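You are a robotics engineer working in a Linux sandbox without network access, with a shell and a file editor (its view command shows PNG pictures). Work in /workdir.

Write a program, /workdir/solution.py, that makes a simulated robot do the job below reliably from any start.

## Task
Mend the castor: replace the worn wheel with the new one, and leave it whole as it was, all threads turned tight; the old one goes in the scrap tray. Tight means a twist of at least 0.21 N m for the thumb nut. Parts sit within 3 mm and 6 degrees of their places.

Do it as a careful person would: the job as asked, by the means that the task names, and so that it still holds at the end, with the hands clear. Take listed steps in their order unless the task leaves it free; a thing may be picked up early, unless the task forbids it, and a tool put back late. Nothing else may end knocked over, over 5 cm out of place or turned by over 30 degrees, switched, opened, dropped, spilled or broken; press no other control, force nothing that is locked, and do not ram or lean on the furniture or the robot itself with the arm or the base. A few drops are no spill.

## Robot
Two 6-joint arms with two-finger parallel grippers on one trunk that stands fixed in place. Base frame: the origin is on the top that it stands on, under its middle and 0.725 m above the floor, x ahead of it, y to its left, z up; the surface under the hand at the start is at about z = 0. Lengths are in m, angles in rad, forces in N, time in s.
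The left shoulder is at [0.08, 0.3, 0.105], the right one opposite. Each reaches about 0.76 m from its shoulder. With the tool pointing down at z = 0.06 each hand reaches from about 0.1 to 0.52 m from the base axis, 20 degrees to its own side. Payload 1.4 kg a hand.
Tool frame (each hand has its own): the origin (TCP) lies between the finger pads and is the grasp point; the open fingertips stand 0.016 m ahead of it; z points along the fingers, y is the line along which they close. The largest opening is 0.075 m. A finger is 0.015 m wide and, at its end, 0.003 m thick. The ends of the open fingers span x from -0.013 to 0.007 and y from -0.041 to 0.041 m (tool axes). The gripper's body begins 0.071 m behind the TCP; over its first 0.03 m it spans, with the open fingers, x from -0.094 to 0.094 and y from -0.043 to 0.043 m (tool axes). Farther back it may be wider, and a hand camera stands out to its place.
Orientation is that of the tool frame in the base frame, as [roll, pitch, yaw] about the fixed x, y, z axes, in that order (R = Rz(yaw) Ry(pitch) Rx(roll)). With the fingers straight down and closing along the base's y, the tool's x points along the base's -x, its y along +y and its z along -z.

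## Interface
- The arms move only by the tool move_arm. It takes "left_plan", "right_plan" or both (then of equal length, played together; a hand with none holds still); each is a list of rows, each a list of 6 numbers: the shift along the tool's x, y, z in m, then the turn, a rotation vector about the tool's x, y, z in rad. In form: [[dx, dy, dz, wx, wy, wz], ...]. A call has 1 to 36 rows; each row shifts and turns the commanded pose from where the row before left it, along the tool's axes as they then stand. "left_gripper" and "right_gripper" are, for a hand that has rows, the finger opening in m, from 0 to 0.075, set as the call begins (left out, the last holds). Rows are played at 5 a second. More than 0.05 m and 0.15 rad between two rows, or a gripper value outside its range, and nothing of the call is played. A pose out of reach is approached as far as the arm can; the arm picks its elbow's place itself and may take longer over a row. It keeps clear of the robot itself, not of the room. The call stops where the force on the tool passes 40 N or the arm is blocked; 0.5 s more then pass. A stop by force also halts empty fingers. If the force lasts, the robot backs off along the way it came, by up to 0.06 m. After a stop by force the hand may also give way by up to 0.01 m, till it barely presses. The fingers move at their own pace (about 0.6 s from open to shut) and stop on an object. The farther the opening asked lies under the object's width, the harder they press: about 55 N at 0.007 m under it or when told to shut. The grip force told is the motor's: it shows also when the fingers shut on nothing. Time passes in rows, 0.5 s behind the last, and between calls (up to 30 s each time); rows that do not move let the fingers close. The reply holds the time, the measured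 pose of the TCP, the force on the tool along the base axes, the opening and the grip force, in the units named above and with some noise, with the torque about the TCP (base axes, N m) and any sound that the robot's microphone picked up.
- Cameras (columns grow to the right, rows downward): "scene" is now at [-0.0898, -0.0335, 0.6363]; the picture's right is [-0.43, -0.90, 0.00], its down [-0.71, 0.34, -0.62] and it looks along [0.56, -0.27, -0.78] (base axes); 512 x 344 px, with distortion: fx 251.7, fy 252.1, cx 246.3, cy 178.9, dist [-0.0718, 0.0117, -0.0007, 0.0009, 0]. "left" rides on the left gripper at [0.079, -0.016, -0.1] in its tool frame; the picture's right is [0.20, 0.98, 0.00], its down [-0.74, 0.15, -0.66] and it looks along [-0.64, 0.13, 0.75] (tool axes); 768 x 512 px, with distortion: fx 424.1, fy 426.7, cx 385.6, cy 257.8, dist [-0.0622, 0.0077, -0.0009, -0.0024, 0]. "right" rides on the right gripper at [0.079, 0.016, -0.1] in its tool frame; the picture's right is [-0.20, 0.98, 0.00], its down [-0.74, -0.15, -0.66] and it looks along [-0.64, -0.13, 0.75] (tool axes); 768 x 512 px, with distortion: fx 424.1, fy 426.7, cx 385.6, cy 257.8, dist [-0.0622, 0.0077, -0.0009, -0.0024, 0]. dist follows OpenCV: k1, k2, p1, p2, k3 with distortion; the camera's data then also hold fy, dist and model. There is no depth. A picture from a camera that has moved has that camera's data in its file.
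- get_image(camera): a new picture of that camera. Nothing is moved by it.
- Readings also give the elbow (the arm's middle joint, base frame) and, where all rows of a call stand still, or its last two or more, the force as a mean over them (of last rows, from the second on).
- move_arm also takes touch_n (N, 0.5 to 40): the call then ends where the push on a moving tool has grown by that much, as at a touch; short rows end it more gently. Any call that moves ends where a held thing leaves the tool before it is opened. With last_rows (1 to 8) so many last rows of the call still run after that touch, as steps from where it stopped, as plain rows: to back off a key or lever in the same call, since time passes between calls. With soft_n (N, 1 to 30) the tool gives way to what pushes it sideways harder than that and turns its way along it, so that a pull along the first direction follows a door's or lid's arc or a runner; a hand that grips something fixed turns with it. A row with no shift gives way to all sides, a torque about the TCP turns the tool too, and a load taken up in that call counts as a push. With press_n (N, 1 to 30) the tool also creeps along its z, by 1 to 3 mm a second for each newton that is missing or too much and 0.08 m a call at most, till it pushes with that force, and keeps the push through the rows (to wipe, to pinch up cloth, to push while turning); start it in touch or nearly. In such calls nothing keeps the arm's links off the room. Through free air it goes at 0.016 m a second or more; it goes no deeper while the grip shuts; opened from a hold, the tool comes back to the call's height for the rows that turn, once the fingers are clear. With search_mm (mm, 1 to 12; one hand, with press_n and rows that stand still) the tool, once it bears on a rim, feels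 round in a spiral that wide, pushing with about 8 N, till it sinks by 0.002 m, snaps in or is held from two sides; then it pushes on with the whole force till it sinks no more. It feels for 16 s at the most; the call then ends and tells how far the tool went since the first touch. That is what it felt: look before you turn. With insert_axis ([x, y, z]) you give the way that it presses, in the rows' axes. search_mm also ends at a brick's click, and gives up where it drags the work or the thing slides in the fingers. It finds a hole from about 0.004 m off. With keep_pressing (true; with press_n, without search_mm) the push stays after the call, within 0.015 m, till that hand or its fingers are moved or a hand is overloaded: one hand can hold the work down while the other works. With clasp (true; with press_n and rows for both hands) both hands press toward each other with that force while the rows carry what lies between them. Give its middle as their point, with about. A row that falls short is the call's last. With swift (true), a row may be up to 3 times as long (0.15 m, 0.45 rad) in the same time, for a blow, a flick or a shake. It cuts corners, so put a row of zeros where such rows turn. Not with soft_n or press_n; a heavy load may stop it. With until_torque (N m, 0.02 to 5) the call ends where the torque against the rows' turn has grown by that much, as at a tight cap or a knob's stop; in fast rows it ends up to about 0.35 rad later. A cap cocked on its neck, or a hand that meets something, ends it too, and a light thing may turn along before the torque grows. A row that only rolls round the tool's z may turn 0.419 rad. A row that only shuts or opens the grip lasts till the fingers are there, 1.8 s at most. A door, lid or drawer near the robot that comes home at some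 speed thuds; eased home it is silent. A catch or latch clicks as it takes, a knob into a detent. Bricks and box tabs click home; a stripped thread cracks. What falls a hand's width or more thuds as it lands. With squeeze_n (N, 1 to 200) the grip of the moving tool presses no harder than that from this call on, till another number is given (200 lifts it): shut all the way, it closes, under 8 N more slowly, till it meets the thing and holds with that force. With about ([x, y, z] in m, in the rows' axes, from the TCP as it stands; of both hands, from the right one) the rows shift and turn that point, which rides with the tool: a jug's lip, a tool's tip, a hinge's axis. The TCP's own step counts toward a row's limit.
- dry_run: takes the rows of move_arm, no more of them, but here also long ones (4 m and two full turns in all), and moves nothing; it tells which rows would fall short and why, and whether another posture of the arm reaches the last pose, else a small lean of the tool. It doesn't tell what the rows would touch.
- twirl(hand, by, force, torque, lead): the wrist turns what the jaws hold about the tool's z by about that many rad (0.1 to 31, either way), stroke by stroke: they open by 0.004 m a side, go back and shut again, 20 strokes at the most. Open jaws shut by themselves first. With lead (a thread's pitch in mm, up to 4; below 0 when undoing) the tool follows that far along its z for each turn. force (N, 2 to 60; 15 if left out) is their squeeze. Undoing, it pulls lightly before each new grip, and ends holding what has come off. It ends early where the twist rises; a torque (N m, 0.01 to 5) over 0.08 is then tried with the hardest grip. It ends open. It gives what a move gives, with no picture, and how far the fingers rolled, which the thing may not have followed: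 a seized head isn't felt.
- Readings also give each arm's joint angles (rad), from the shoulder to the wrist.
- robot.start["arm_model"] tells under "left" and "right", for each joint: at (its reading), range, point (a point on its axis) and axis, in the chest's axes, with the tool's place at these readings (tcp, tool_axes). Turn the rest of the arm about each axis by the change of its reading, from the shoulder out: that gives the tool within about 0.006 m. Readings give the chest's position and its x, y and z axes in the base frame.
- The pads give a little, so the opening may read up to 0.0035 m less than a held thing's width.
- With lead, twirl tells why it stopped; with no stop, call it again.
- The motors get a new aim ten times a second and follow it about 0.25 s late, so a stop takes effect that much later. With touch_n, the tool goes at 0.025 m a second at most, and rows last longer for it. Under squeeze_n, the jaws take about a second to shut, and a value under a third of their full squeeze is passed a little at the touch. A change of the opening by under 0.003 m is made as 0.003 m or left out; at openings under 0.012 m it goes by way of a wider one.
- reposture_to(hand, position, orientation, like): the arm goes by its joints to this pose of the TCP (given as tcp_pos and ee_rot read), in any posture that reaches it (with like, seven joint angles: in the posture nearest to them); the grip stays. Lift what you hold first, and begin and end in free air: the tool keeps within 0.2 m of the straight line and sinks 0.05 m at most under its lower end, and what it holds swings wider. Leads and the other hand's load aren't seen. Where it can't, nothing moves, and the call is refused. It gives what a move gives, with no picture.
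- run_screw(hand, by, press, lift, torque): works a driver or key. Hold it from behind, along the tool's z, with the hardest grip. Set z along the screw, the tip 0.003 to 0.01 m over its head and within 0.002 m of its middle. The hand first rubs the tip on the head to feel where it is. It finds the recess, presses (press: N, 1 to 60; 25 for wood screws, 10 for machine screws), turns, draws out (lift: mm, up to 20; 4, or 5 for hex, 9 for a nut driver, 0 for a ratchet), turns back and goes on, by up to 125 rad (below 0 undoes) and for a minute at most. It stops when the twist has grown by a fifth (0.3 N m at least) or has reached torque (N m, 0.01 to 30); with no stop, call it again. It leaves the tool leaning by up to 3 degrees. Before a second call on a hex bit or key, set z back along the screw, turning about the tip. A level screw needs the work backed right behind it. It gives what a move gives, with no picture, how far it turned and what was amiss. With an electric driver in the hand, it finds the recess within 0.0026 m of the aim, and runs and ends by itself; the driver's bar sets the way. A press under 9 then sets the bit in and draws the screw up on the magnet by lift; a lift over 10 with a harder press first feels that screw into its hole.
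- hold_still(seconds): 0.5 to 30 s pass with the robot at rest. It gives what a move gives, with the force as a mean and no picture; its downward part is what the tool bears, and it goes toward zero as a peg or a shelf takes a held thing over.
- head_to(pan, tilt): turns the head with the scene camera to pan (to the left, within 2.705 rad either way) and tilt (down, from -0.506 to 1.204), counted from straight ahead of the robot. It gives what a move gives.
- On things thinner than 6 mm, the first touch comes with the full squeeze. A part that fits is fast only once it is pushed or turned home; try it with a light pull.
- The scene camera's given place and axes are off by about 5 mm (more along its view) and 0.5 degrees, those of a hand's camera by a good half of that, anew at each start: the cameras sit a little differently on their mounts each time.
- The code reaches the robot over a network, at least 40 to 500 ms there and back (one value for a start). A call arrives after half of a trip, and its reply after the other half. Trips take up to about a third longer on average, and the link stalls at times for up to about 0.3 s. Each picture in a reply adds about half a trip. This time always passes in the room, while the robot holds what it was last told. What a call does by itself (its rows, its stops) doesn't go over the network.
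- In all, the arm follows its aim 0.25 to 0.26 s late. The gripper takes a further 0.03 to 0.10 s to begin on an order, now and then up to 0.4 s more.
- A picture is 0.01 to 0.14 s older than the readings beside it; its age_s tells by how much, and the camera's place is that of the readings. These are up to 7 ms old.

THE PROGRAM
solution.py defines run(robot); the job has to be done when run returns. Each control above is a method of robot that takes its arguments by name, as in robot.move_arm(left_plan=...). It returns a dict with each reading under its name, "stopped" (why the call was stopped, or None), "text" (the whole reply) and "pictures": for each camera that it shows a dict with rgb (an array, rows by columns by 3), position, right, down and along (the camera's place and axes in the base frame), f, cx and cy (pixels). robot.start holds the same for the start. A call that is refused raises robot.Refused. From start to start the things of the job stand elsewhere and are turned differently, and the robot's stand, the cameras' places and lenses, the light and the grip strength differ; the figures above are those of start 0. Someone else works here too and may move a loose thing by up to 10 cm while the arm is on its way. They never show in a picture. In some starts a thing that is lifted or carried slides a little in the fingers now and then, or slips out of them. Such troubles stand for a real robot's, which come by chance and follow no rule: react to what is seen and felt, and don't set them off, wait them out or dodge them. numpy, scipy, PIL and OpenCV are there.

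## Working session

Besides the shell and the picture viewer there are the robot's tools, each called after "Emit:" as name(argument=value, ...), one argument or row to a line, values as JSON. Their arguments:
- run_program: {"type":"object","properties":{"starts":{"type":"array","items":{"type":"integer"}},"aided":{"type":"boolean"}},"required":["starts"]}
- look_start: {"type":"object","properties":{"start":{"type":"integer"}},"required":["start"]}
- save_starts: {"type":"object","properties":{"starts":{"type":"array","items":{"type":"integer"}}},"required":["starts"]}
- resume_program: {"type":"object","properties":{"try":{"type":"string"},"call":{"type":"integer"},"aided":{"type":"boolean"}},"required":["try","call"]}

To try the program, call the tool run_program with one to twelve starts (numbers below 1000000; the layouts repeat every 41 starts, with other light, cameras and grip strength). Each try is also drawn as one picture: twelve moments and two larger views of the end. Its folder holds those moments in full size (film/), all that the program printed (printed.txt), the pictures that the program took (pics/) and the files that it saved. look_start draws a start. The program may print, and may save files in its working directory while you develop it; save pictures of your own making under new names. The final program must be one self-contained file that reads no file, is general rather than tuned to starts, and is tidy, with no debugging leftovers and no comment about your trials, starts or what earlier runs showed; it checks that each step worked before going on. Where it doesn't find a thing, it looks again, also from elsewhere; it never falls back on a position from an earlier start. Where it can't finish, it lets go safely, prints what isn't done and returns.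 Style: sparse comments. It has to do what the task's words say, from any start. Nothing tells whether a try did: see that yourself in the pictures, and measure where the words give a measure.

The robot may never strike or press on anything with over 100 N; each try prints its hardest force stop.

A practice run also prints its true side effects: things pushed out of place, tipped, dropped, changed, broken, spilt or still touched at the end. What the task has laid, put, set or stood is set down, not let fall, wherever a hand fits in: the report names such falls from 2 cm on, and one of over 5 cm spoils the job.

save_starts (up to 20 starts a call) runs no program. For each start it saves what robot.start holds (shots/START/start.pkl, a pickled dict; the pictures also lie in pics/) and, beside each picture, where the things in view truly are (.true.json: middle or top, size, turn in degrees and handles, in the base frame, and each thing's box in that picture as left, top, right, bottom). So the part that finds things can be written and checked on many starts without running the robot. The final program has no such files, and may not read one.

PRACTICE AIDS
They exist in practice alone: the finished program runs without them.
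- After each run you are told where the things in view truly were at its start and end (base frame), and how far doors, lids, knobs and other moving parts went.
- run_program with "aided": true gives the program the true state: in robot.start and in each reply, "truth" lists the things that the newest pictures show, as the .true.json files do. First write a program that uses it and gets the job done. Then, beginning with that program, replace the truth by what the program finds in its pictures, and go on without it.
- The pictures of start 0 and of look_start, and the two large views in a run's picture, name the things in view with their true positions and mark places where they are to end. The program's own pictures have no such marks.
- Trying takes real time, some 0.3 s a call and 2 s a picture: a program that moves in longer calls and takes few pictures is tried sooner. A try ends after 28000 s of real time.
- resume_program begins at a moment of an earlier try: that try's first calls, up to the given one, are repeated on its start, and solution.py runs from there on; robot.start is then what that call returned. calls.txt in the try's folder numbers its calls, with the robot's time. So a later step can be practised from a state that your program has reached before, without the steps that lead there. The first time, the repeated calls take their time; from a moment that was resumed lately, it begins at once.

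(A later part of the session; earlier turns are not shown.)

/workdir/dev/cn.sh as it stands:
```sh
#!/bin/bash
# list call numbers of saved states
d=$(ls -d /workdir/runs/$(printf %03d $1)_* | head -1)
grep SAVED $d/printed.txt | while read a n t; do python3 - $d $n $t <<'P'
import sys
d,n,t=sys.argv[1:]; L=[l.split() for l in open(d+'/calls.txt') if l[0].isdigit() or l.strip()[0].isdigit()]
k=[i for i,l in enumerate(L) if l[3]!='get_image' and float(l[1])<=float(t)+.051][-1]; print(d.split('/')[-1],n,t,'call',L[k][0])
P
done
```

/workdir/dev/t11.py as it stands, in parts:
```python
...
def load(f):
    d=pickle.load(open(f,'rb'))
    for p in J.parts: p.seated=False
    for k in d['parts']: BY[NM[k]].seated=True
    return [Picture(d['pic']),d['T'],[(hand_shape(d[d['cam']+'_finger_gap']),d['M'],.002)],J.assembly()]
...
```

Emit:
resume_program(
  try="014_start0",
  call=433,
  aided=true,
)

```text
start 0: the program ran to its end; ended at 1004 s after 128 calls; force stops 0; side effects: none; picture: runs/015_start0/film.png
truly, at the start (base frame, m): new wheel middle [0.308, 0.042, 0.031], turned 170.0 degrees; side plate middle [0.3, -0.159, 0.099], turned -90.0 degrees; thumb nut middle [0.3, -0.203, 0.111], turned -90.0 degrees; thumb nut middle [0.3, -0.115, 0.111], turned -90.0 degrees; yellow axle cap middle [0.3, -0.115, 0.126], turned -90.0 degrees; worn wheel middle [0.3, -0.115, 0.059], turned -90.0 degrees; castor fork in its holder middle [0.3, -0.178, 0.068], turned -90.0 degrees; scrap tray middle [0.31, -0.45, 0.023], turned -90.0 degrees; repair board middle [0.32, -0.115, 0.005], turned -90.0 degrees; castor leaflet middle [0.572, -0.118, 0.133], turned -93.0 degrees; yut throwing stick middle [0.43, 0.582, 0.046], turned -90.0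 degrees; yut throwing stick middle [0.43, 0.614, 0.046], turned -90.0 degrees; game tray middle [0.43, 0.63, 0.05], turned -180.0 degrees; new year envelope middle [0.65, 0.65, 0.036], its own corners [[0.597, 0.564, 0.035], [0.687, 0.556, 0.035], [0.703, 0.736, 0.035], [0.613, 0.744, 0.035]], 100% lying open
truly, at the end (base frame, m): new wheel middle [0.3, -0.115, 0.059], turned 153.0 degrees; side plate middle [0.3, -0.16, 0.099], turned -90.0 degrees; yellow axle cap middle [0.24, -0.325, 0.017], turned -133.0 degrees; worn wheel middle [0.309, -0.451, 0.035], turned -158.0 degrees; scrap tray top [0.31, -0.45, 0.013], turned -90.0 degrees; castor fork in its holder middle [0.3, -0.178, 0.068], turned -90.0 degrees; repair board middle [0.32, -0.115, 0.005], turned -90.0 degrees; castor leaflet middle [0.572, -0.118, 0.133], turned -93.0 degrees; yut throwing stick middle [0.43, 0.582, 0.046], turned -90.0 degrees; scrap tray middle [0.31, -0.45, 0.023], turned -90.0 degrees; yut throwing stick middle [0.43, 0.614, 0.046], turned -90.0 degrees; game tray middle [0.43, 0.63, 0.05], turned -180.0 degrees; yut throwing stick middle [0.43, 0.646, 0.046], turned -90.0 degrees; yut throwing stick middle [0.43, 0.678, 0.046], turned -90.0 degrees; new year envelope middle [0.65, 0.65, 0.036], its own corners [[0.597, 0.564, 0.035], [0.687, 0.556, 0.035], [0.703, 0.736, 0.035], [0.613, 0.744, 0.035]], 100% lying open
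 0.0 lag [ 0.6 -0.3 -0.9]
stroke 6 yaw -89.3 t789.0 tcp [   6.5 -126.1  140.2] part [ -1.  -87.2 100.8] F [3.  1.  1.9] Tq [0.01 0.01 0.03] gap 0.0 lag [ 1.  -0.4 -0.5]
L441 r t802 sc 0.66/319 inn [ 0.  -0.3  0. ] 0.1 tcp [-18.5 -53.5 140.1] | rear nut 0.27/19 off [52.9 -0.2 29.9] at [  2.1 -93.   98.8] tilt [-3.8  0.6]
     truth thumb nut [  95. -108.   16.] 2.0 0
stroke 7 yaw -88.6 t812.4 tcp [   6.3 -129.8  143.2] part [ -0.2 -87.  100.5] F [-1.8 -1.3 -2.4] Tq [ 0.08 -0.04  0.04] gap 0.0 lag [ 0.5 -0.6  0. ]
stroke 8 yaw -88.5 t834.5 tcp [   5.2 -129.8  143.1] part [ -1.5 -87.  100.6] F [-2.  -1.1 -3.1] Tq [0.09 0.01 0.04] gap 0.0 lag [ 1.6 -0.6 -0.3]
stroke 9 yaw -88.5 t856.5 tcp [   7.3 -129.8  142.2] part [  0.6 -86.7  99.7] F [2.5 0.2 1.2] Tq [0.04 0.   0.07] gap 0.0 lag [-0.6 -0.7  0.7]
L442 r t869 sc 0.69/347 inn [1.2 0.4 0. ] 0.2 tcp [-17.  -48.1 143.1] | rear nut 0.30/17 off [56.3  0.3 32.1] at [  1.2 -89.5  96.7] tilt [ 2.5 -5.8]
     truth thumb nut [  95. -108.   16.] 2.0 0
stroke 10 yaw -87.1 t879.6 tcp [   6.9 -137.4  139.8] part [ -0.4 -87.6  98.9] F [-0.5 -0.6 -0.1] Tq [0.06 0.   0.07] gap 0.0 lag [ 0.8 -0.2  0.4]
stroke 11 yaw -87.0 t901.4 tcp [   7.5 -136.2  139.1] part [  0.1 -86.4  98.3] F [ 1.7 -1.   1.5] Tq [ 0.08 -0.01  0.06] gap 0.0 lag [ 0.2 -1.3  0.3]
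stroke 12 yaw -86.9 t923.6 tcp [   7.1 -136.9  138.3] part [ -0.5 -87.1  97.6] F [2.1 0.6 0.8] Tq [0.06 0.01 0.03] gap 0.0 lag [ 0.6 -0.6  0.4]
L443 r t936 sc 0.67/325 inn [-0.2  0.5 -0.1] 0.2 tcp [-21.3 -42.6 139.3] | rear nut 0.27/16 off [56.7 -0.7 30.9] at [  0.3 -88.   98.7] tilt [-2.8  7.1]
     truth thumb nut [  95. -108.   16.] 2.0 0
stroke 13 yaw -88.2 t946.3 tcp [   6.7 -130.7  142.7] part [ -1.  -86.5  96.2] F [ 1.8 -0.1  1.8] Tq [ 0.03 -0.03  0.07] gap 0.0 lag [ 0.9 -1.1  1.1]
stroke 14 yaw -88.1 t968.4 tcp [   7.  -130.4  143.1] part [ -0.5 -86.1  96.7] F [ 1.3 -0.6 -0.7] Tq [0.05 0.   0.05] gap 0.0 lag [ 0.7 -1.4 -0.7]
stroke 15 yaw -87.9 t990.7 tcp [   8.  -131.5  142.5] part [  0.3 -87.4  96. ] F [1.3 0.7 0.1] Tq [0.01 0.03 0.04] gap 0.0 lag [-0.3 -0.3  0.5]
L444 r t1003 sc 0.69/335 inn [ 0.8 -0.9  0.1] 0.2 tcp [-18.4 -48.9 142.5] | rear nut 0.21/13 off [57.1 -0.8 31. ] at [  0.6 -89.   95. ] tilt [ 0.  -0.4]
     truth thumb nut [  95. -108.   16.] 2.0 0
L445 r t1003 sc 0.69/337 inn [0. 0. 0.] 0.0 tcp [-18.4 -48.9 142.5] | rear nut 0.24/14 off [57.3 -0.9 31.7] at [  0.7 -88.9  94.3] tilt [-0.1 -0.5]
     truth thumb nut [  95. -108.   16.] 2.0 0
SAVED snug 1003.1
```

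```bash
cd /workdir; head -30 runs/015_start0/printed.txt; dev/cn.sh 15
```

```text
L430 r t619 sc 0.49/91 inn [0. 0. 0.] 0.0 tcp [ 89.2 -68.3  63. ]
   found rear nut 0.63/71 [ 89.3 -68.5   9.3] [-0.4  0.3] 90.0
L431 r t622 sc 0.43/65 inn [0. 0. 0.] 0.0 tcp [ 93.2 -68.4  43.6]
   found rear nut 0.61/68 [ 88.1 -66.3   8.8] [-0.2  0. ] 90.0
L432 r t624 sc 0.44/54 inn [0. 0. 0.] 0.0 tcp [ 92.4 -68.   34.3]
   found rear nut 0.62/61 [ 84.2 -66.7   2.9] [0.6 0.4] 90.1
shut t629.8 tcp [ 90.  -74.7  35.2] part [ 84.2 -66.7   2.9] F [-1.1  2.5 25.1] Tq [ 0.18 -0.06 -0.01] gap 0.0 lag [ -6.2   7.  -12.2]
L433 r t630 sc 0.43/64 inn [0. 0. 0.] 0.0 tcp [ 90.  -74.7  35.2] | rear nut 0.56/44 off [-5.5  3.7 26.8] at [ 86.7 -70.4   8.1] tilt [-0.1 -6.5]
L434 r t632 sc 0.48/76 inn [0. 0. 0.] 0.0 tcp [ 87.1 -69.5  40.3] | rear nut 0.59/45 off [-0.5 -1.2 27.3] at [ 88.7 -69.3  13. ] tilt [-1.4 -6.2]
     truth thumb nut [ 90. -71.  16.] 165.0 0
     truth thumb nut [  95. -108.   16.] 2.0 0
   ! right hand out of reach, approached as far as the arm can ['right hand out of reach, approached as far as the arm can: row 10 (row 10: joint 4 at its end (1 is at the shoulder); short by 0.009 m and 0.14 rad)']
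L435 r t636 sc 0.69/501 inn [-0.4  0.8  0.6] 0.2 tcp [ 28.2 -85.5 154.5] | rear nut 0.21/17 off [ 8.5 -3.1 15.7] at [ 23.8 -94.3 139.2] tilt [4.4 5.7]
L436 r t639 sc 0.70/449 inn [-0.5 -0.2  0.3] 0.2 tcp [  4.  -84.  142.1] | rear nut 0.20/20 off [16.7 -2.2 22. ] at [ -9.6 -91.2 119. ] tilt [6.2 2.7]
     truth thumb nut [ 90. -71.  16.] 165.0 0
     truth thumb nut [  95. -108.   16.] 2.0 0
L437 r t640 sc 0.72/380 inn [-0.3  0.   0.3] 0.2 tcp [ 11.4 -81.2 146.6] | rear nut 0.14/15 off [22.3 -0.7 33.9] at [ -3.5 -86.9 109.3] tilt [4.4 2.9]
     truth thumb nut [ 90. -71.  16.] 165.0 0
     truth thumb nut [  95. -108.   16.] 2.0 0
SAVED nut 640.4
  sink 121.0 [ -2.  -88.9 121.1] [1.5 1.2 1.8]
  sink 119.5 [ -0.7 -87.5 120.4] [ 0.5 -0.5  1. ]
  sink 118.0 [  0.5 -88.  119.3] [-0.8  0.2  2.2]
  sink 116.5 [ -0.2 -88.2 116.9] [2.1 0.9 2. ]
  sink 115.0 [  0.6 -88.2 115.7] [1.  0.7 1.9]
  sink 113.5 [ -1.  -87.7 114. ] [2.6 0.7 1.8]
  sink 112.0 [  0.2 -88.3 112.9] [1.2 1.5 1. ]
  sink 110.5 [  0.9 -87.6 111.5] [0.7 0.1 1.5]
  sink 109.0 [ -0.6 -88.  109.4] [3.2 0.7 1.2]
L438 r t649 sc 0.74/348 inn [ 0.  -1.   0.3] 0.1 tcp [ 11.6 -85.2 148.2] | rear nut 0.32/36 off [31.5 -1.6 38.8] at [ -7.5 -92.3 102.5] tilt [ 6.3 -0.5]
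015_start0 nut 640.4 call 448
015_start0 snug 1003.1 call 559
```

```bash
cd /workdir; cat dev/e4.py | head -20; ls runs/015_start0/film | head -30; python3 dev/w.py 15 2 0.7 - 0 431 433
```

```text
def run(robot):
    j=Job(robot); a=j.arms['right']
    a.go(a.stance(np.array([.3,-.3,.1])),straight=False); T0=a.read(); print('lag',mm((a.cmd-a.read())[:3,3]))
    for rep in range(2):
        a.call([[.0,.02,0,0,0,.14]]*4); print('lag',mm((a.cmd-a.read())[:3,3]),deg(logr(a.cmd[:3,:3]@a.read()[:3,:3].T)))
        a.go(T0); print('lag',mm((a.cmd-a.read())[:3,3]),deg(logr(a.cmd[:3,:3]@a.read()[:3,:3].T)))
    for rep in range(2):
        a.call([[.00014,.00004,0,0,0,0]]*36); print('tiny lag',mm((a.cmd-a.read())[:3,3]))
    a.go(T0); print('lag',mm((a.cmd-a.read())[:3,3]))
    for rep in range(12): a.call([STILL])
    print('still lag',mm((a.cmd-a.read())[:3,3]))
    for rep in range(4):
        a.call([[0,0,0,0,0,.13]]*12);a.call([[0,0,0,0,0,-.13]]*24); a.call([[0,0,0,0,0,.13]]*12); print('roll lag',mm((a.cmd-a.read())[:3,3]))
    for rep in range(4):
        a.call([[0,0.0003,0,0,0,.13]]*12);a.call([[0,-0.0003,0,0,0,-.13]]*24); a.call([[0,0.0003,0,0,0,.13]]*12); print('ecc lag',mm((a.cmd-a.read())[:3,3]))
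00_542s.png
01_571s.png
02_602s.png
03_636s.png
04_676s.png
05_713s.png
06_798s.png
07_844s.png
08_888s.png
09_936s.png
10_989s.png
11_1004s.png
```

View /workdir/pics/m.png

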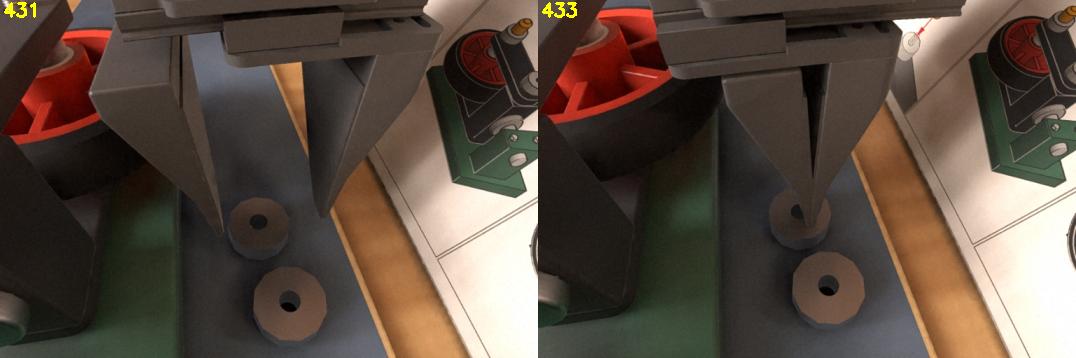

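View /workdir/runs/015_start0/film.png

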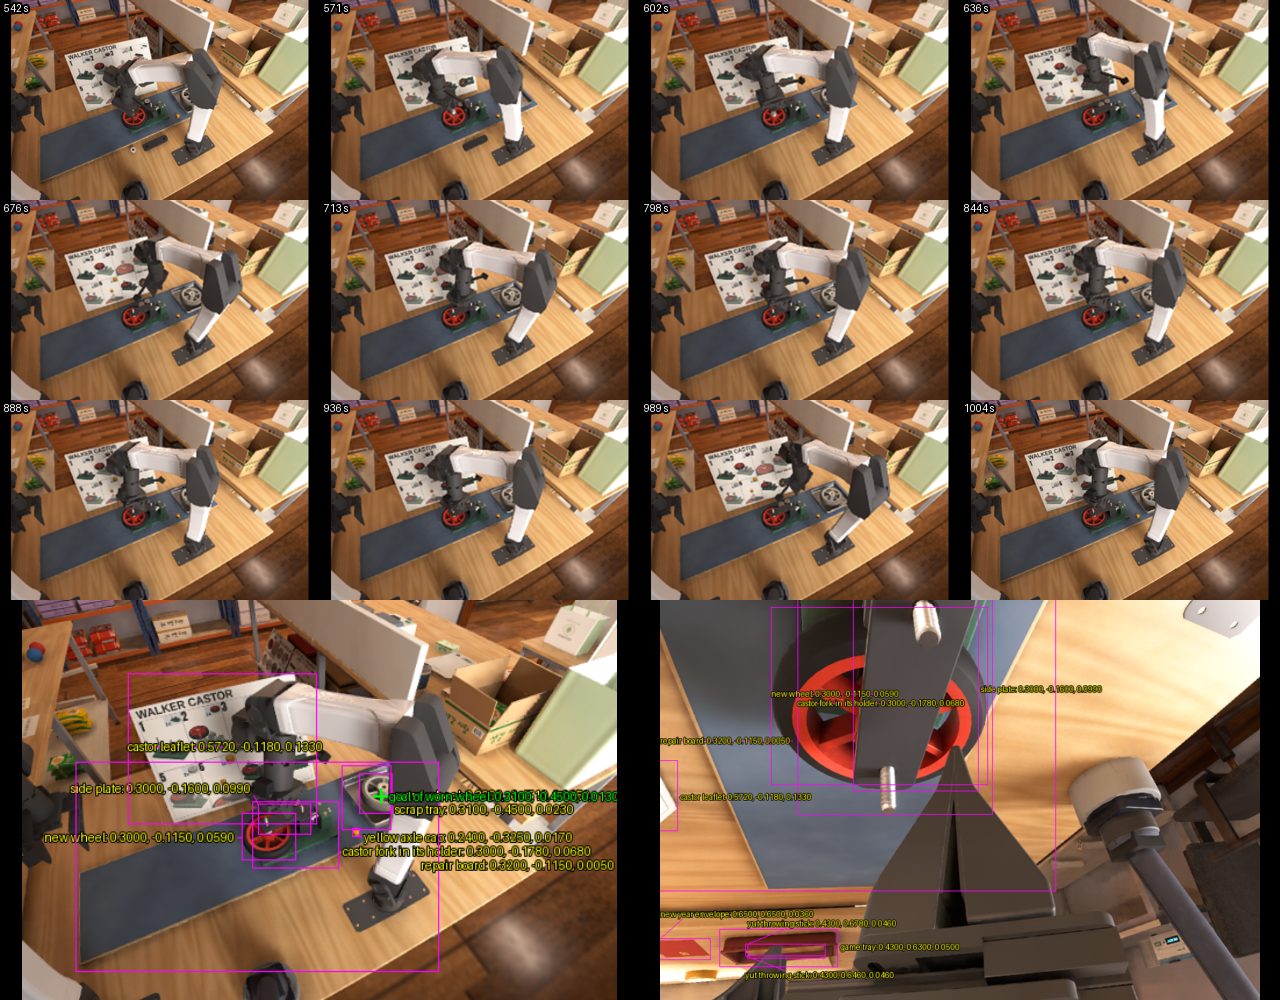

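```bash
cd /workdir; python3 - <<'E'
import cv2,numpy as np
a=cv2.imread('runs/015_start0/film/02_602s.png'); b=cv2.imread('runs/015_start0/film/11_1004s.png'); print(a.shape)
import pickle
c=pickle.load(open('runs/011_start0/p332.pkl','rb'))['pic']['rgb'][::-1,::-1,::-1][:260,:260]
d=pickle.load(open('runs/011_start0/p347.pkl','rb'))['pic']['rgb'][::-1,::-1,::-1][:260,:260]
s=cv2.imread('shots/3/pics/000_scene.png')
g=lambda im:(255*(im/255.)**.6).astype(np.uint8)
h,w=a.shape[:2]
R=lambda im:cv2.resize(g(im),(600,600),interpolation=cv2.INTER_CUBIC)
cv2.imwrite('pics/m.png',np.vstack([np.hstack([R(a[int(.2*h):int(.7*h),int(.27*w):int(.6*w)]),R(b[int(.2*h):int(.7*h),int(.27*w):int(.6*w)]),R(c)]),np.hstack([R(s[60:240,0:180]),R(s[40:220,180:360]),R(d)])]))
E
```

```text
(400, 640, 3)
```

View /workdir/pics/m.png

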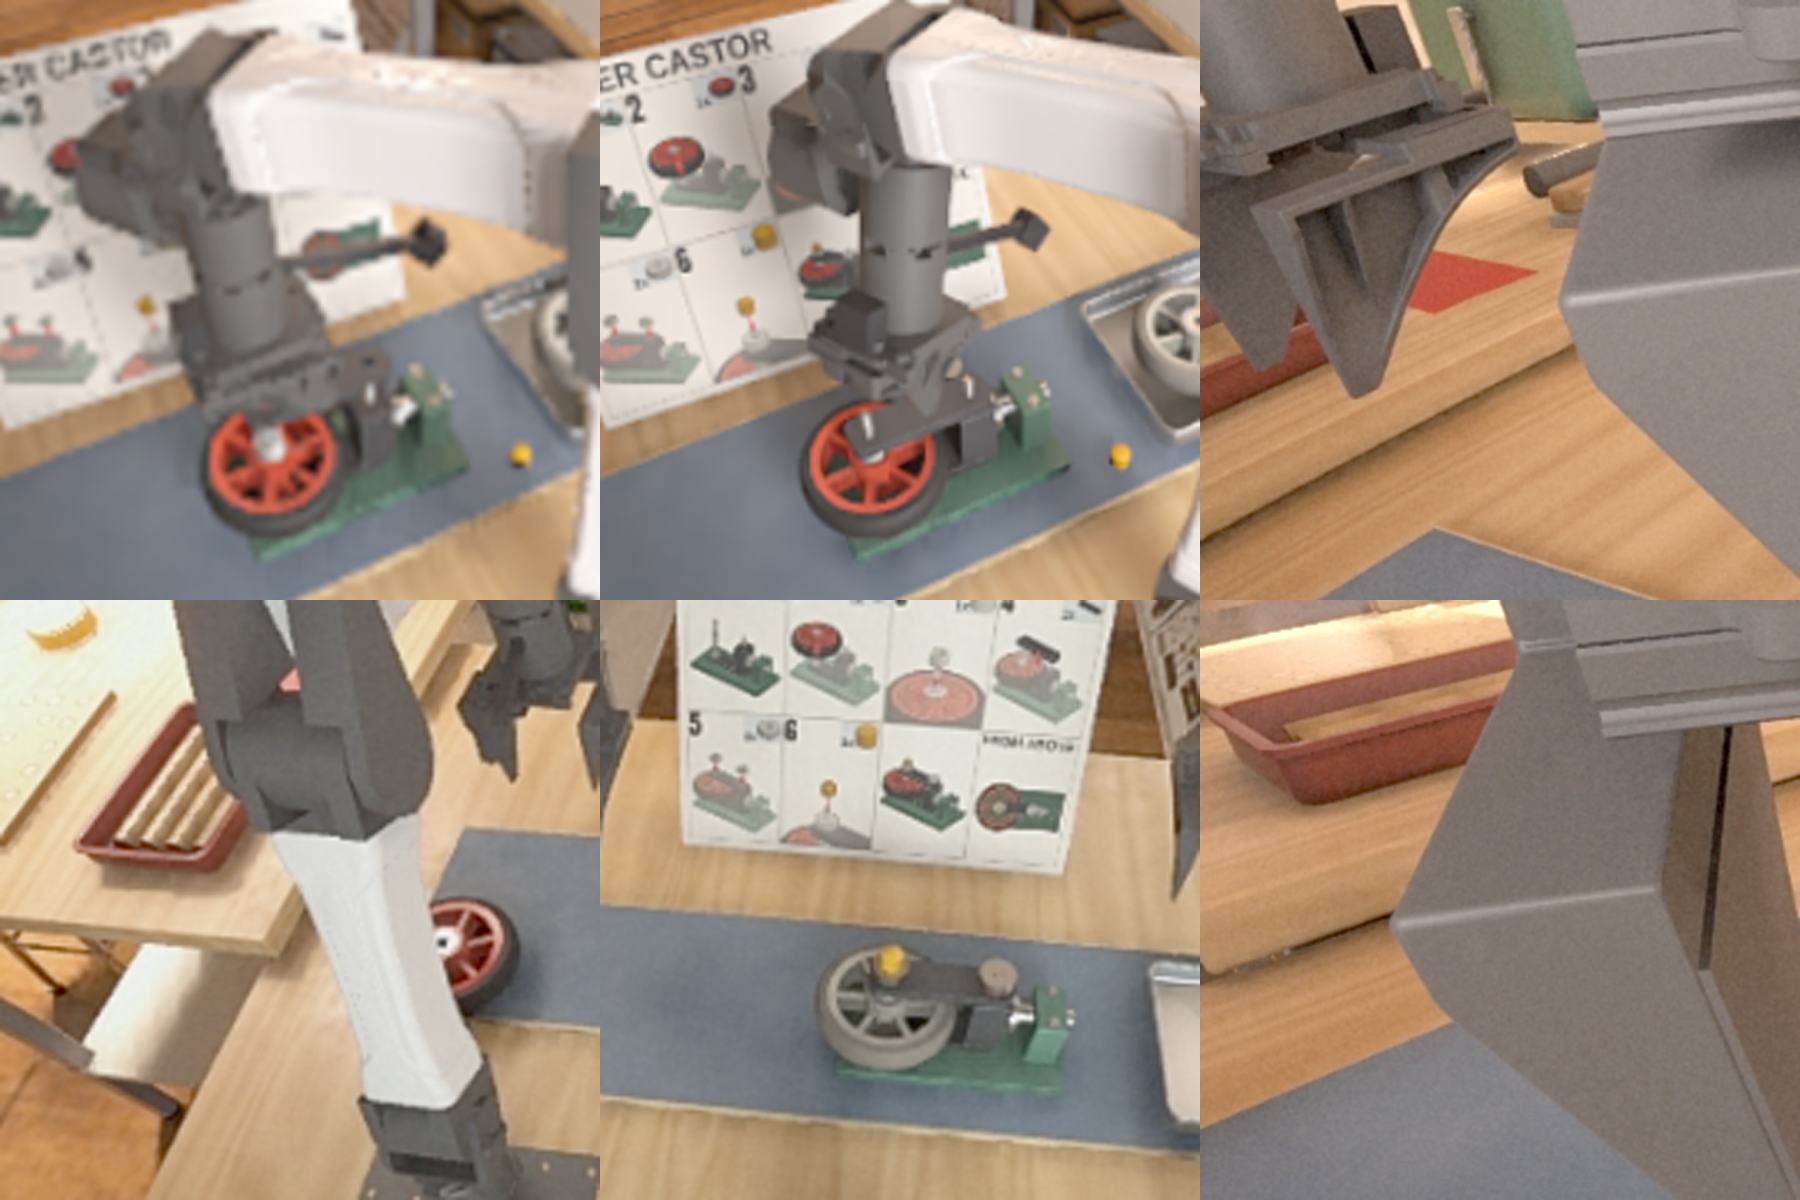

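```bash
cd /workdir; ls; ls dev sol runs; cat sol/a.py
```

```text
dev
mont.py
pics
runs
shots
sol
solution.py
start0
summ.py
dev:
ba.py
base0.py
base1.py
cn.sh
crop.py
ctl.py
e1.py
e2.py
e3.py
e4.py
e5.py
e6.py
e7.py
fpar.pk
he3.pk
hook.py
kin.py
m.py
mk.sh
mod0.py
mod1.py
p1.pk
poses.pk
poses2.pk
poses3.pk
t1.py
t10.py
t11.py
t12.py
t2.py
t3.py
t4.py
t5.py
t6.py
t7.py
t8.py
t9.py
v.py
vis.py
w.py
x0.py
z.py

runs:
004_start0
005_start3
006_start0
007_start0
008_start0
009_start0
010_start0
011_start0
012_start0
013_start0
014_start0
015_start0

sol:
a.py
b.py
c.py
d.py
"""Replace the wheel of a castor that lies in its holder, axle upright.

Edge models of the castor and its parts are fitted to the hand cameras' pictures. The fits tell where
the parts are and also correct the arms' joint readings. Models are drawn in mm, all else is in m.
"""
import cv2
import numpy as np
from scipy.spatial import ConvexHull
from scipy.spatial.transform import Rotation

X, Y, Z = np.eye(3)
DOWN = np.diag([-1.0, 1.0, -1.0])
STILL = [0.0] * 6
DEG = np.pi / 180


class Trouble(Exception):
    """A step that could not be made to work."""


# ---------------------------------------------------------------- geometry

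def unit(v):
    v = np.asarray(v, float)
    return v / np.maximum(np.linalg.norm(v, axis=-1, keepdims=True), 1e-12)


def rot(v):
    return Rotation.from_rotvec(v).as_matrix()


def log(R):
    return Rotation.from_matrix(R).as_rotvec()


def pose(R=np.eye(3), p=(0, 0, 0)):
    T = np.eye(4)
    T[:3, :3], T[:3, 3] = R, p
    return T


def inv(T):
    return pose(T[:3, :3].T, -T[:3, :3].T @ T[:3, 3])


def apply(T, points):
    return np.asarray(points) @ T[:3, :3].T + T[:3, 3]


def moved(T, shift):
    return pose(T[:3, :3], T[:3, 3] + shift)


def twist(x, centre):
    R = rot(x[3:])
    return pose(R, centre - R @ centre + x[:3])


def nearest_rotation(columns):
    u, _, v = np.linalg.svd(np.array(columns, float).T)
    return u @ v


def turn_between(a, b):
    axis = np.cross(a, b)
    return rot(unit(axis) * np.arctan2(np.linalg.norm(axis), np.dot(a, b)))


def bearing(v):
    return np.arctan2(v[1], v[0])


def wrap(angle, period=2 * np.pi):
    return (angle + period / 2) % period - period / 2


def tilt(T):
    return np.arccos(min(1.0, abs(T[2, 2])))


def apart(a, b):
    return np.linalg.norm((np.asarray(a) - b)[..., :2], axis=-1)


# ---------------------------------------------------------------- pictures and edge models

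class Picture:
    def __init__(self, data):
        self.rgb = np.asarray(data['rgb'])
        self.size = np.array(self.rgb.shape[1::-1])
        self.pose = pose(nearest_rotation([data['right'], data['down'], data['along']]), data['position'])
        self.f = np.array([data['f'], data.get('fy', data['f'])])
        self.c = np.array([data['cx'], data['cy']])
        self.dist = np.array(data.get('dist', np.zeros(5)), float)
        self.image = cv2.GaussianBlur(np.sqrt(self.rgb.astype(np.float32) + 12) * 16, (0, 0), 0.8)
        self.maps = None

    def project(self, points):
        x, y = np.clip(points[..., :2] / np.maximum(points[..., 2:], 1e-3), -1.7, 1.7).T
        k1, k2, p1, p2, k3 = self.dist
        r = x * x + y * y
        g = 1 + r * (k1 + r * (k2 + r * k3))
        bent = [x * g + 2 * p1 * x * y + p2 * (r + 2 * x * x), y * g + p1 * (r + 2 * y * y) + 2 * p2 * x * y]
        return np.array(bent).T * self.f + self.c

    def ray(self, uv):
        flat = ((np.asarray(uv, float) - self.c) / self.f).reshape(1, 1, 2)
        return unit([*cv2.undistortPoints(flat, np.eye(3), self.dist).ravel(), 1])

    def shows(self, points):
        uv = self.project(points)
        return (points[..., 2] > 0.02) & ((uv > 3) & (uv < self.size - 4)).all(-1)

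    def sample(self, uv):
        uv = uv.astype(np.float32)
        return cv2.remap(self.image, uv[..., 0], uv[..., 1], cv2.INTER_LINEAR,
                         borderMode=cv2.BORDER_REPLICATE)

    def edge_maps(self):
        """How much each pixel looks like an edge, for twelve directions."""
        if self.maps is None:
            smooth = cv2.GaussianBlur(self.image, (0, 0), 0.8)
            gx, gy = cv2.Sobel(smooth, -1, 1, 0) / 8, cv2.Sobel(smooth, -1, 0, 1) / 8
            xx, xy, yy = (a.sum(2) for a in (gx * gx, gx * gy, gy * gy))
            size = np.sqrt(xx + yy)
            maps = []
            for c, s in zip(np.cos(np.arange(12) * np.pi / 12), np.sin(np.arange(12) * np.pi / 12)):
                share = (c * c * xx + 2 * c * s * xy + s * s * yy) / (size * size + 1e-6)
                maps.append(cv2.GaussianBlur((share ** 6 - 0.226) * size / (size + 4), (0, 0), 1.6))
            self.maps = np.array(maps, np.float32)
        return self.maps


class Shape:
    """Samples along the edges of a rigid thing, and convex solids that hide what is behind it.

    A sample holds: place, tangent, the normals of its two faces, rounding, and for a pole its side."""

    def __init__(self, step=2.5):
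        self.step, self.edges, self.solids = step, np.zeros((0, 14)), []

    def add(self, other, shift):
        edges = other.edges.copy()
        edges[:, :3] += shift
        self.edges = np.vstack([self.edges, edges])
        self.solids += [np.c_[s[:, :3], s[:, 3] + s[:, :3] @ shift] for s in other.solids]

    def edge(self, points, tangent, n1, n2, radius=0, side=0):
        one = np.ones((len(points), 1))
        columns = [points / 1e3, unit(tangent), unit(n1), unit(n2), radius / 1e3, side]
        self.edges = np.vstack([self.edges, np.hstack([c * one for c in columns])])

    def line(self, a, b, n1=Z, n2=Z, radius=0, side=0, step=None):
        a, b = np.array(a, float), np.array(b, float)
        n = max(1, round(np.linalg.norm(b - a) / (step or self.step)))
        self.edge(a + np.outer((np.arange(n) + 0.5) / n, b - a), b - a, n1, n2, radius, side)

    def ring(self, r, z, n1=(0, 1), n2=(0, 1), at=(0, 0), radius=0, arc=(0, 2 * np.pi)):
        n = max(2, round((arc[1] - arc[0]) * max(r, 5) / self.step))
        a = arc[0] + (np.arange(n) + 0.5) / n * (arc[1] - arc[0])
        out = np.c_[np.cos(a), np.sin(a), 0 * a]
        self.edge(out * r + [*at, z], np.cross(Z, out), out * n1[0] + Z * n1[1], out * n2[0] + Z * n2[1],
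                  radius)

    def solid(self, points):
        planes = np.unique(np.round(ConvexHull(np.array(points, float)).equations, 5), axis=0)
        self.solids.append(planes * [1, 1, 1, -1e-3])

    def block(self, low, high):
        self.solid([(x, y, z) for x in (low[0], high[0]) for y in (low[1], high[1])
                    for z in (low[2], high[2])])

    def sector(self, profile, angles=np.arange(12) * np.pi / 6, at=(0, 0)):
        self.solid([(at[0] + r * np.cos(a), at[1] + r * np.sin(a), z) for a in angles for r, z in profile])

    def pole(self, r, z0, z1, at=(0, 0)):
        for side in (-1, 1):
            self.line([*at, z0], [*at, z1], X, X, r, side)
        self.sector([(r, z0), (r, z1)], at=at)

    def box(self, low, high, r):
        low, high, axes = np.array(low, float), np.array(high, float), np.eye(3)
        for a, b, c in ((0, 1, 2), (1, 2, 0), (2, 0, 1)):
            for sb, sc in ((-1, -1), (-1, 1), (1, -1), (1, 1)):
                start = np.where(axes[b] * sb + axes[c] * sc > 0, high - r, low + r)
                self.line(start, start + axes[a] * (high - low - 2 * r), axes[b] * sb, axes[c] * sc, r)
        self.block(low + 0.45 * r, high - 0.45 * r)

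    def slab(self, x, y0, y1, z0, z1, corner, r):
        """A plate with round corners and edges."""
        centres = [(x - corner, y1 - corner), (corner - x, y1 - corner),
                   (corner - x, y0 + corner), (x - corner, y0 + corner)]
        for z, n in ((z0 + r, -1), (z1 - r, 1)):
            for k, out in enumerate((X, Y, -X, -Y)):
                a, b = (np.r_[c, z] + out * (corner - r) for c in (centres[k - 1], centres[k]))
                self.line(a, b, out, n * Z, r)
                self.ring(corner - r, z, (1, 0), (0, n), centres[k], r, (k * np.pi / 2, (k + 1) * np.pi / 2))
        self.solid([(cx + (corner - r / 2) * dx, cy + (corner - r / 2) * dy, z) for cx, cy in centres
                    for dx, dy in ((1, 0), (0, 1), (-1, 0), (0, -1)) for z in (z0 + r / 2, z1 - r / 2)])

    def seen(self, T):
        """Points and tangents in the camera's frame, and weights: 0 for edges that face away."""
        c, t, n1, n2, r, side = np.split(self.edges, [3, 6, 9, 12, 13], axis=1)
        eye = inv(T)[:3, 3] - c
        eye -= (eye * t).sum(1, keepdims=True) * t
        sine = np.clip(r / np.linalg.norm(eye, axis=1, keepdims=True), 0, 0.9)
        eye, middle = unit(eye), unit(n1 + n2)
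        f1, f2 = ((eye * n).sum(1, keepdims=True) > 0 for n in (n1, n2))
        out = np.cross(t, eye)
        out *= np.where(side != 0, side, np.sign((out * middle).sum(1, keepdims=True)))
        crease = f1 & f2 & (side == 0)
        points = c + r * np.where(crease, middle, out * np.sqrt(1 - sine ** 2) + eye * sine)
        weight = (f1 | f2 | (side != 0)) * np.where(crease & (r > 0), 0.15, 1)
        return apply(T, points), t @ T[:3, :3].T, weight[:, 0]

    def holds(self, T, points, margin):
        local = apply(inv(T), points)
        return any((local @ planes[:, :3].T < planes[:, 3] + margin).all(1).any() for planes in self.solids)

    def hides(self, T, points, grow):
        eye = inv(T)[:3, 3]
        rays = apply(inv(T), points) - eye
        hidden = np.zeros(len(points), bool)
        for planes in self.solids:
            slope = rays @ planes[:, :3].T
            t = (planes[:, 3] + grow - planes[:, :3] @ eye) / np.where(slope == 0, 1e-12, slope)
            hidden |= np.where(slope < 0, t, 0).max(1) < np.minimum(np.where(slope >= 0, t, 1).min(1), 1)
        return hidden


class Fit:
    def __init__(self, T, cov, hits=0.0, score=0.0):
        self.pose, self.cov, self.hits, self.score = T, cov, hits, score


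def visible(pic, shape, T, screens):
    points, _, weight = shape.seen(T)
    index = np.flatnonzero((weight > 0) & pic.shows(points))
    for screen, place, grow in [(shape, T, -0.0004), *screens]:
        index = index[~screen.hides(place, points[index], grow)]
    return index


def outline(pic, points, tangents):
    """Pixels, normals and foreshortening of edge samples."""
    uv = pic.project(points)
    step = pic.project(points + 1e-4 * tangents) - uv
    length = np.linalg.norm(step, axis=1) * points[:, 2] / (1e-4 * pic.f[0])
    return uv, unit(step[:, ::-1] * [-1, 1]), np.minimum(length, 1)


def nearest_edges(pic, uv, normal, spread):
    """The likeliest edge pixel along each normal, and its strength from 0 to 1."""
    reach = np.ceil(2 * spread + 0.5)
    steps = np.arange(-reach - 1.5, reach + 1.51, 0.5)
    across = uv[:, None] + steps[:, None] * normal[:, None]
    along = (normal[:, ::-1] * [1, -1])[:, None]
    profile = np.mean([pic.sample(across + k * along) for k in (-2.4, -1.2, 0, 1.2, 2.4)], axis=0)
    slope = np.linalg.norm(profile[:, 2:] - profile[:, :-2], axis=2)
    a, b, c = slope[:, :-2], slope[:, 1:-1], slope[:, 2:]
    offset = steps[2:-2] + np.clip(0.25 * (a - c) / np.minimum(a - 2 * b + c, -1e-6), -0.5, 0.5)
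    strength = np.where((b >= a) & (b > c), b * b / (b * b + 16), 0)
    merit = strength * np.sqrt(b) * np.exp(-0.5 * (offset / (1.3 * spread)) ** 2)
    best = np.arange(len(uv)), merit.argmax(1)
    return uv + normal * offset[best][:, None], strength[best]


def refine(pic, shape, T, screens, centre, slack, prior=None, axes=None, widest=6):
    """Fit a pose to the edges. slack is the prior's spread along and about the axes, at the centre."""
    prior = T if prior is None else prior
    basis = np.kron(np.eye(2), prior[:3, :3] if axes is None else axes)
    stiffness = basis @ np.diag(1 / np.square(slack)) @ basis.T
    for stage, spread in enumerate(s for s in (6, 4, 2.5, 1.5, 1.2, 1) if s <= widest):
        if stage in (0, 2):
            index = visible(pic, shape, T, screens)
        if len(index) < 6:
            return Fit(T, np.linalg.inv(stiffness))
        points, tangents, weight = (a[index] for a in shape.seen(T))
        uv, normal, length = outline(pic, points, tangents)
        weight = weight * length
        goal, strength = nearest_edges(pic, uv, normal, spread)
        for _ in range(3):
            c, uv = apply(T, centre), pic.project(points)
            g = np.stack([((pic.project(points + 1e-6 * e) - uv) * normal).sum(1) for e in (X, Y, Z)], 1)
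            J = np.hstack([g, np.cross(points - c, g)]) / 1e-6
            miss = ((goal - uv) * normal).sum(1)
            w = weight * strength / (1 + (miss / (0.6 * spread)) ** 2) ** 2 / (0.8 * spread) ** 2
            pull = np.r_[apply(prior, centre) - c, log(prior[:3, :3] @ T[:3, :3].T)]
            H = J.T @ (J * w[:, None]) + stiffness
            change = twist(np.linalg.solve(H, J.T @ (w * miss) + stiffness @ pull), c)
            T, points = change @ T, apply(change, points)
    hits = (weight * strength * np.exp(-0.5 * (miss / 0.8) ** 2)).sum()
    return Fit(T, np.linalg.inv(H), hits, hits / weight.sum())


def slide(pic, shape, T, screens, centre, reach, turns=(0,), scales=(1,)):
    """Shift, turn and scale the outline in the picture. Gives (merit, pose) for the best matches."""
    index = visible(pic, shape, T, screens)
    if len(index) < 12:
        return []
    points, tangents, weight = (a[index[::len(index) // 350 + 1]] for a in shape.seen(T))
    c, maps, found = apply(T, centre), pic.edge_maps(), []
    shifts = np.arange(-reach, reach + 1, 2)
    for turn in turns:
        for scale in scales:
            change = twist(np.r_[c * (1 / scale - 1), unit(c) * turn], c)
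            uv, normal, length = outline(pic, apply(change, points), tangents @ change[:3, :3].T)
            bins = np.round(bearing(normal.T) * 12 / np.pi).astype(int) % 12
            merit = np.zeros((len(shifts),) * 2, np.float32)
            for k, (u, v), w in zip(bins, np.round(uv).astype(int) - reach, weight * length):
                i, j = max(0, (1 - v) // 2), max(0, (1 - u) // 2)
                patch = maps[k, v + 2 * i:max(0, v + 2 * reach + 1):2, u + 2 * j:max(0, u + 2 * reach + 1):2]
                merit[i:i + patch.shape[0], j:j + patch.shape[1]] += w * patch
            merit /= (weight * length).sum()
            peaks = (merit == cv2.dilate(merit, np.ones((5, 5)))) & (merit > 0.6 * merit.max())
            found += [(merit[i, j], shifts[[j, i]], change) for i, j in zip(*np.nonzero(peaks))]
    best = []
    for merit, shift, change in sorted(found, key=lambda f: -f[0])[:60]:
        if len(best) < 3 and all(np.hypot(*(shift - b[1])) > 5 for b in best):
            swing = turn_between(unit(c), pic.ray(pic.project(c) + shift))
            best.append((merit, shift, pose(swing) @ change @ T))
    return [(merit, place) for merit, _, place in best]
```

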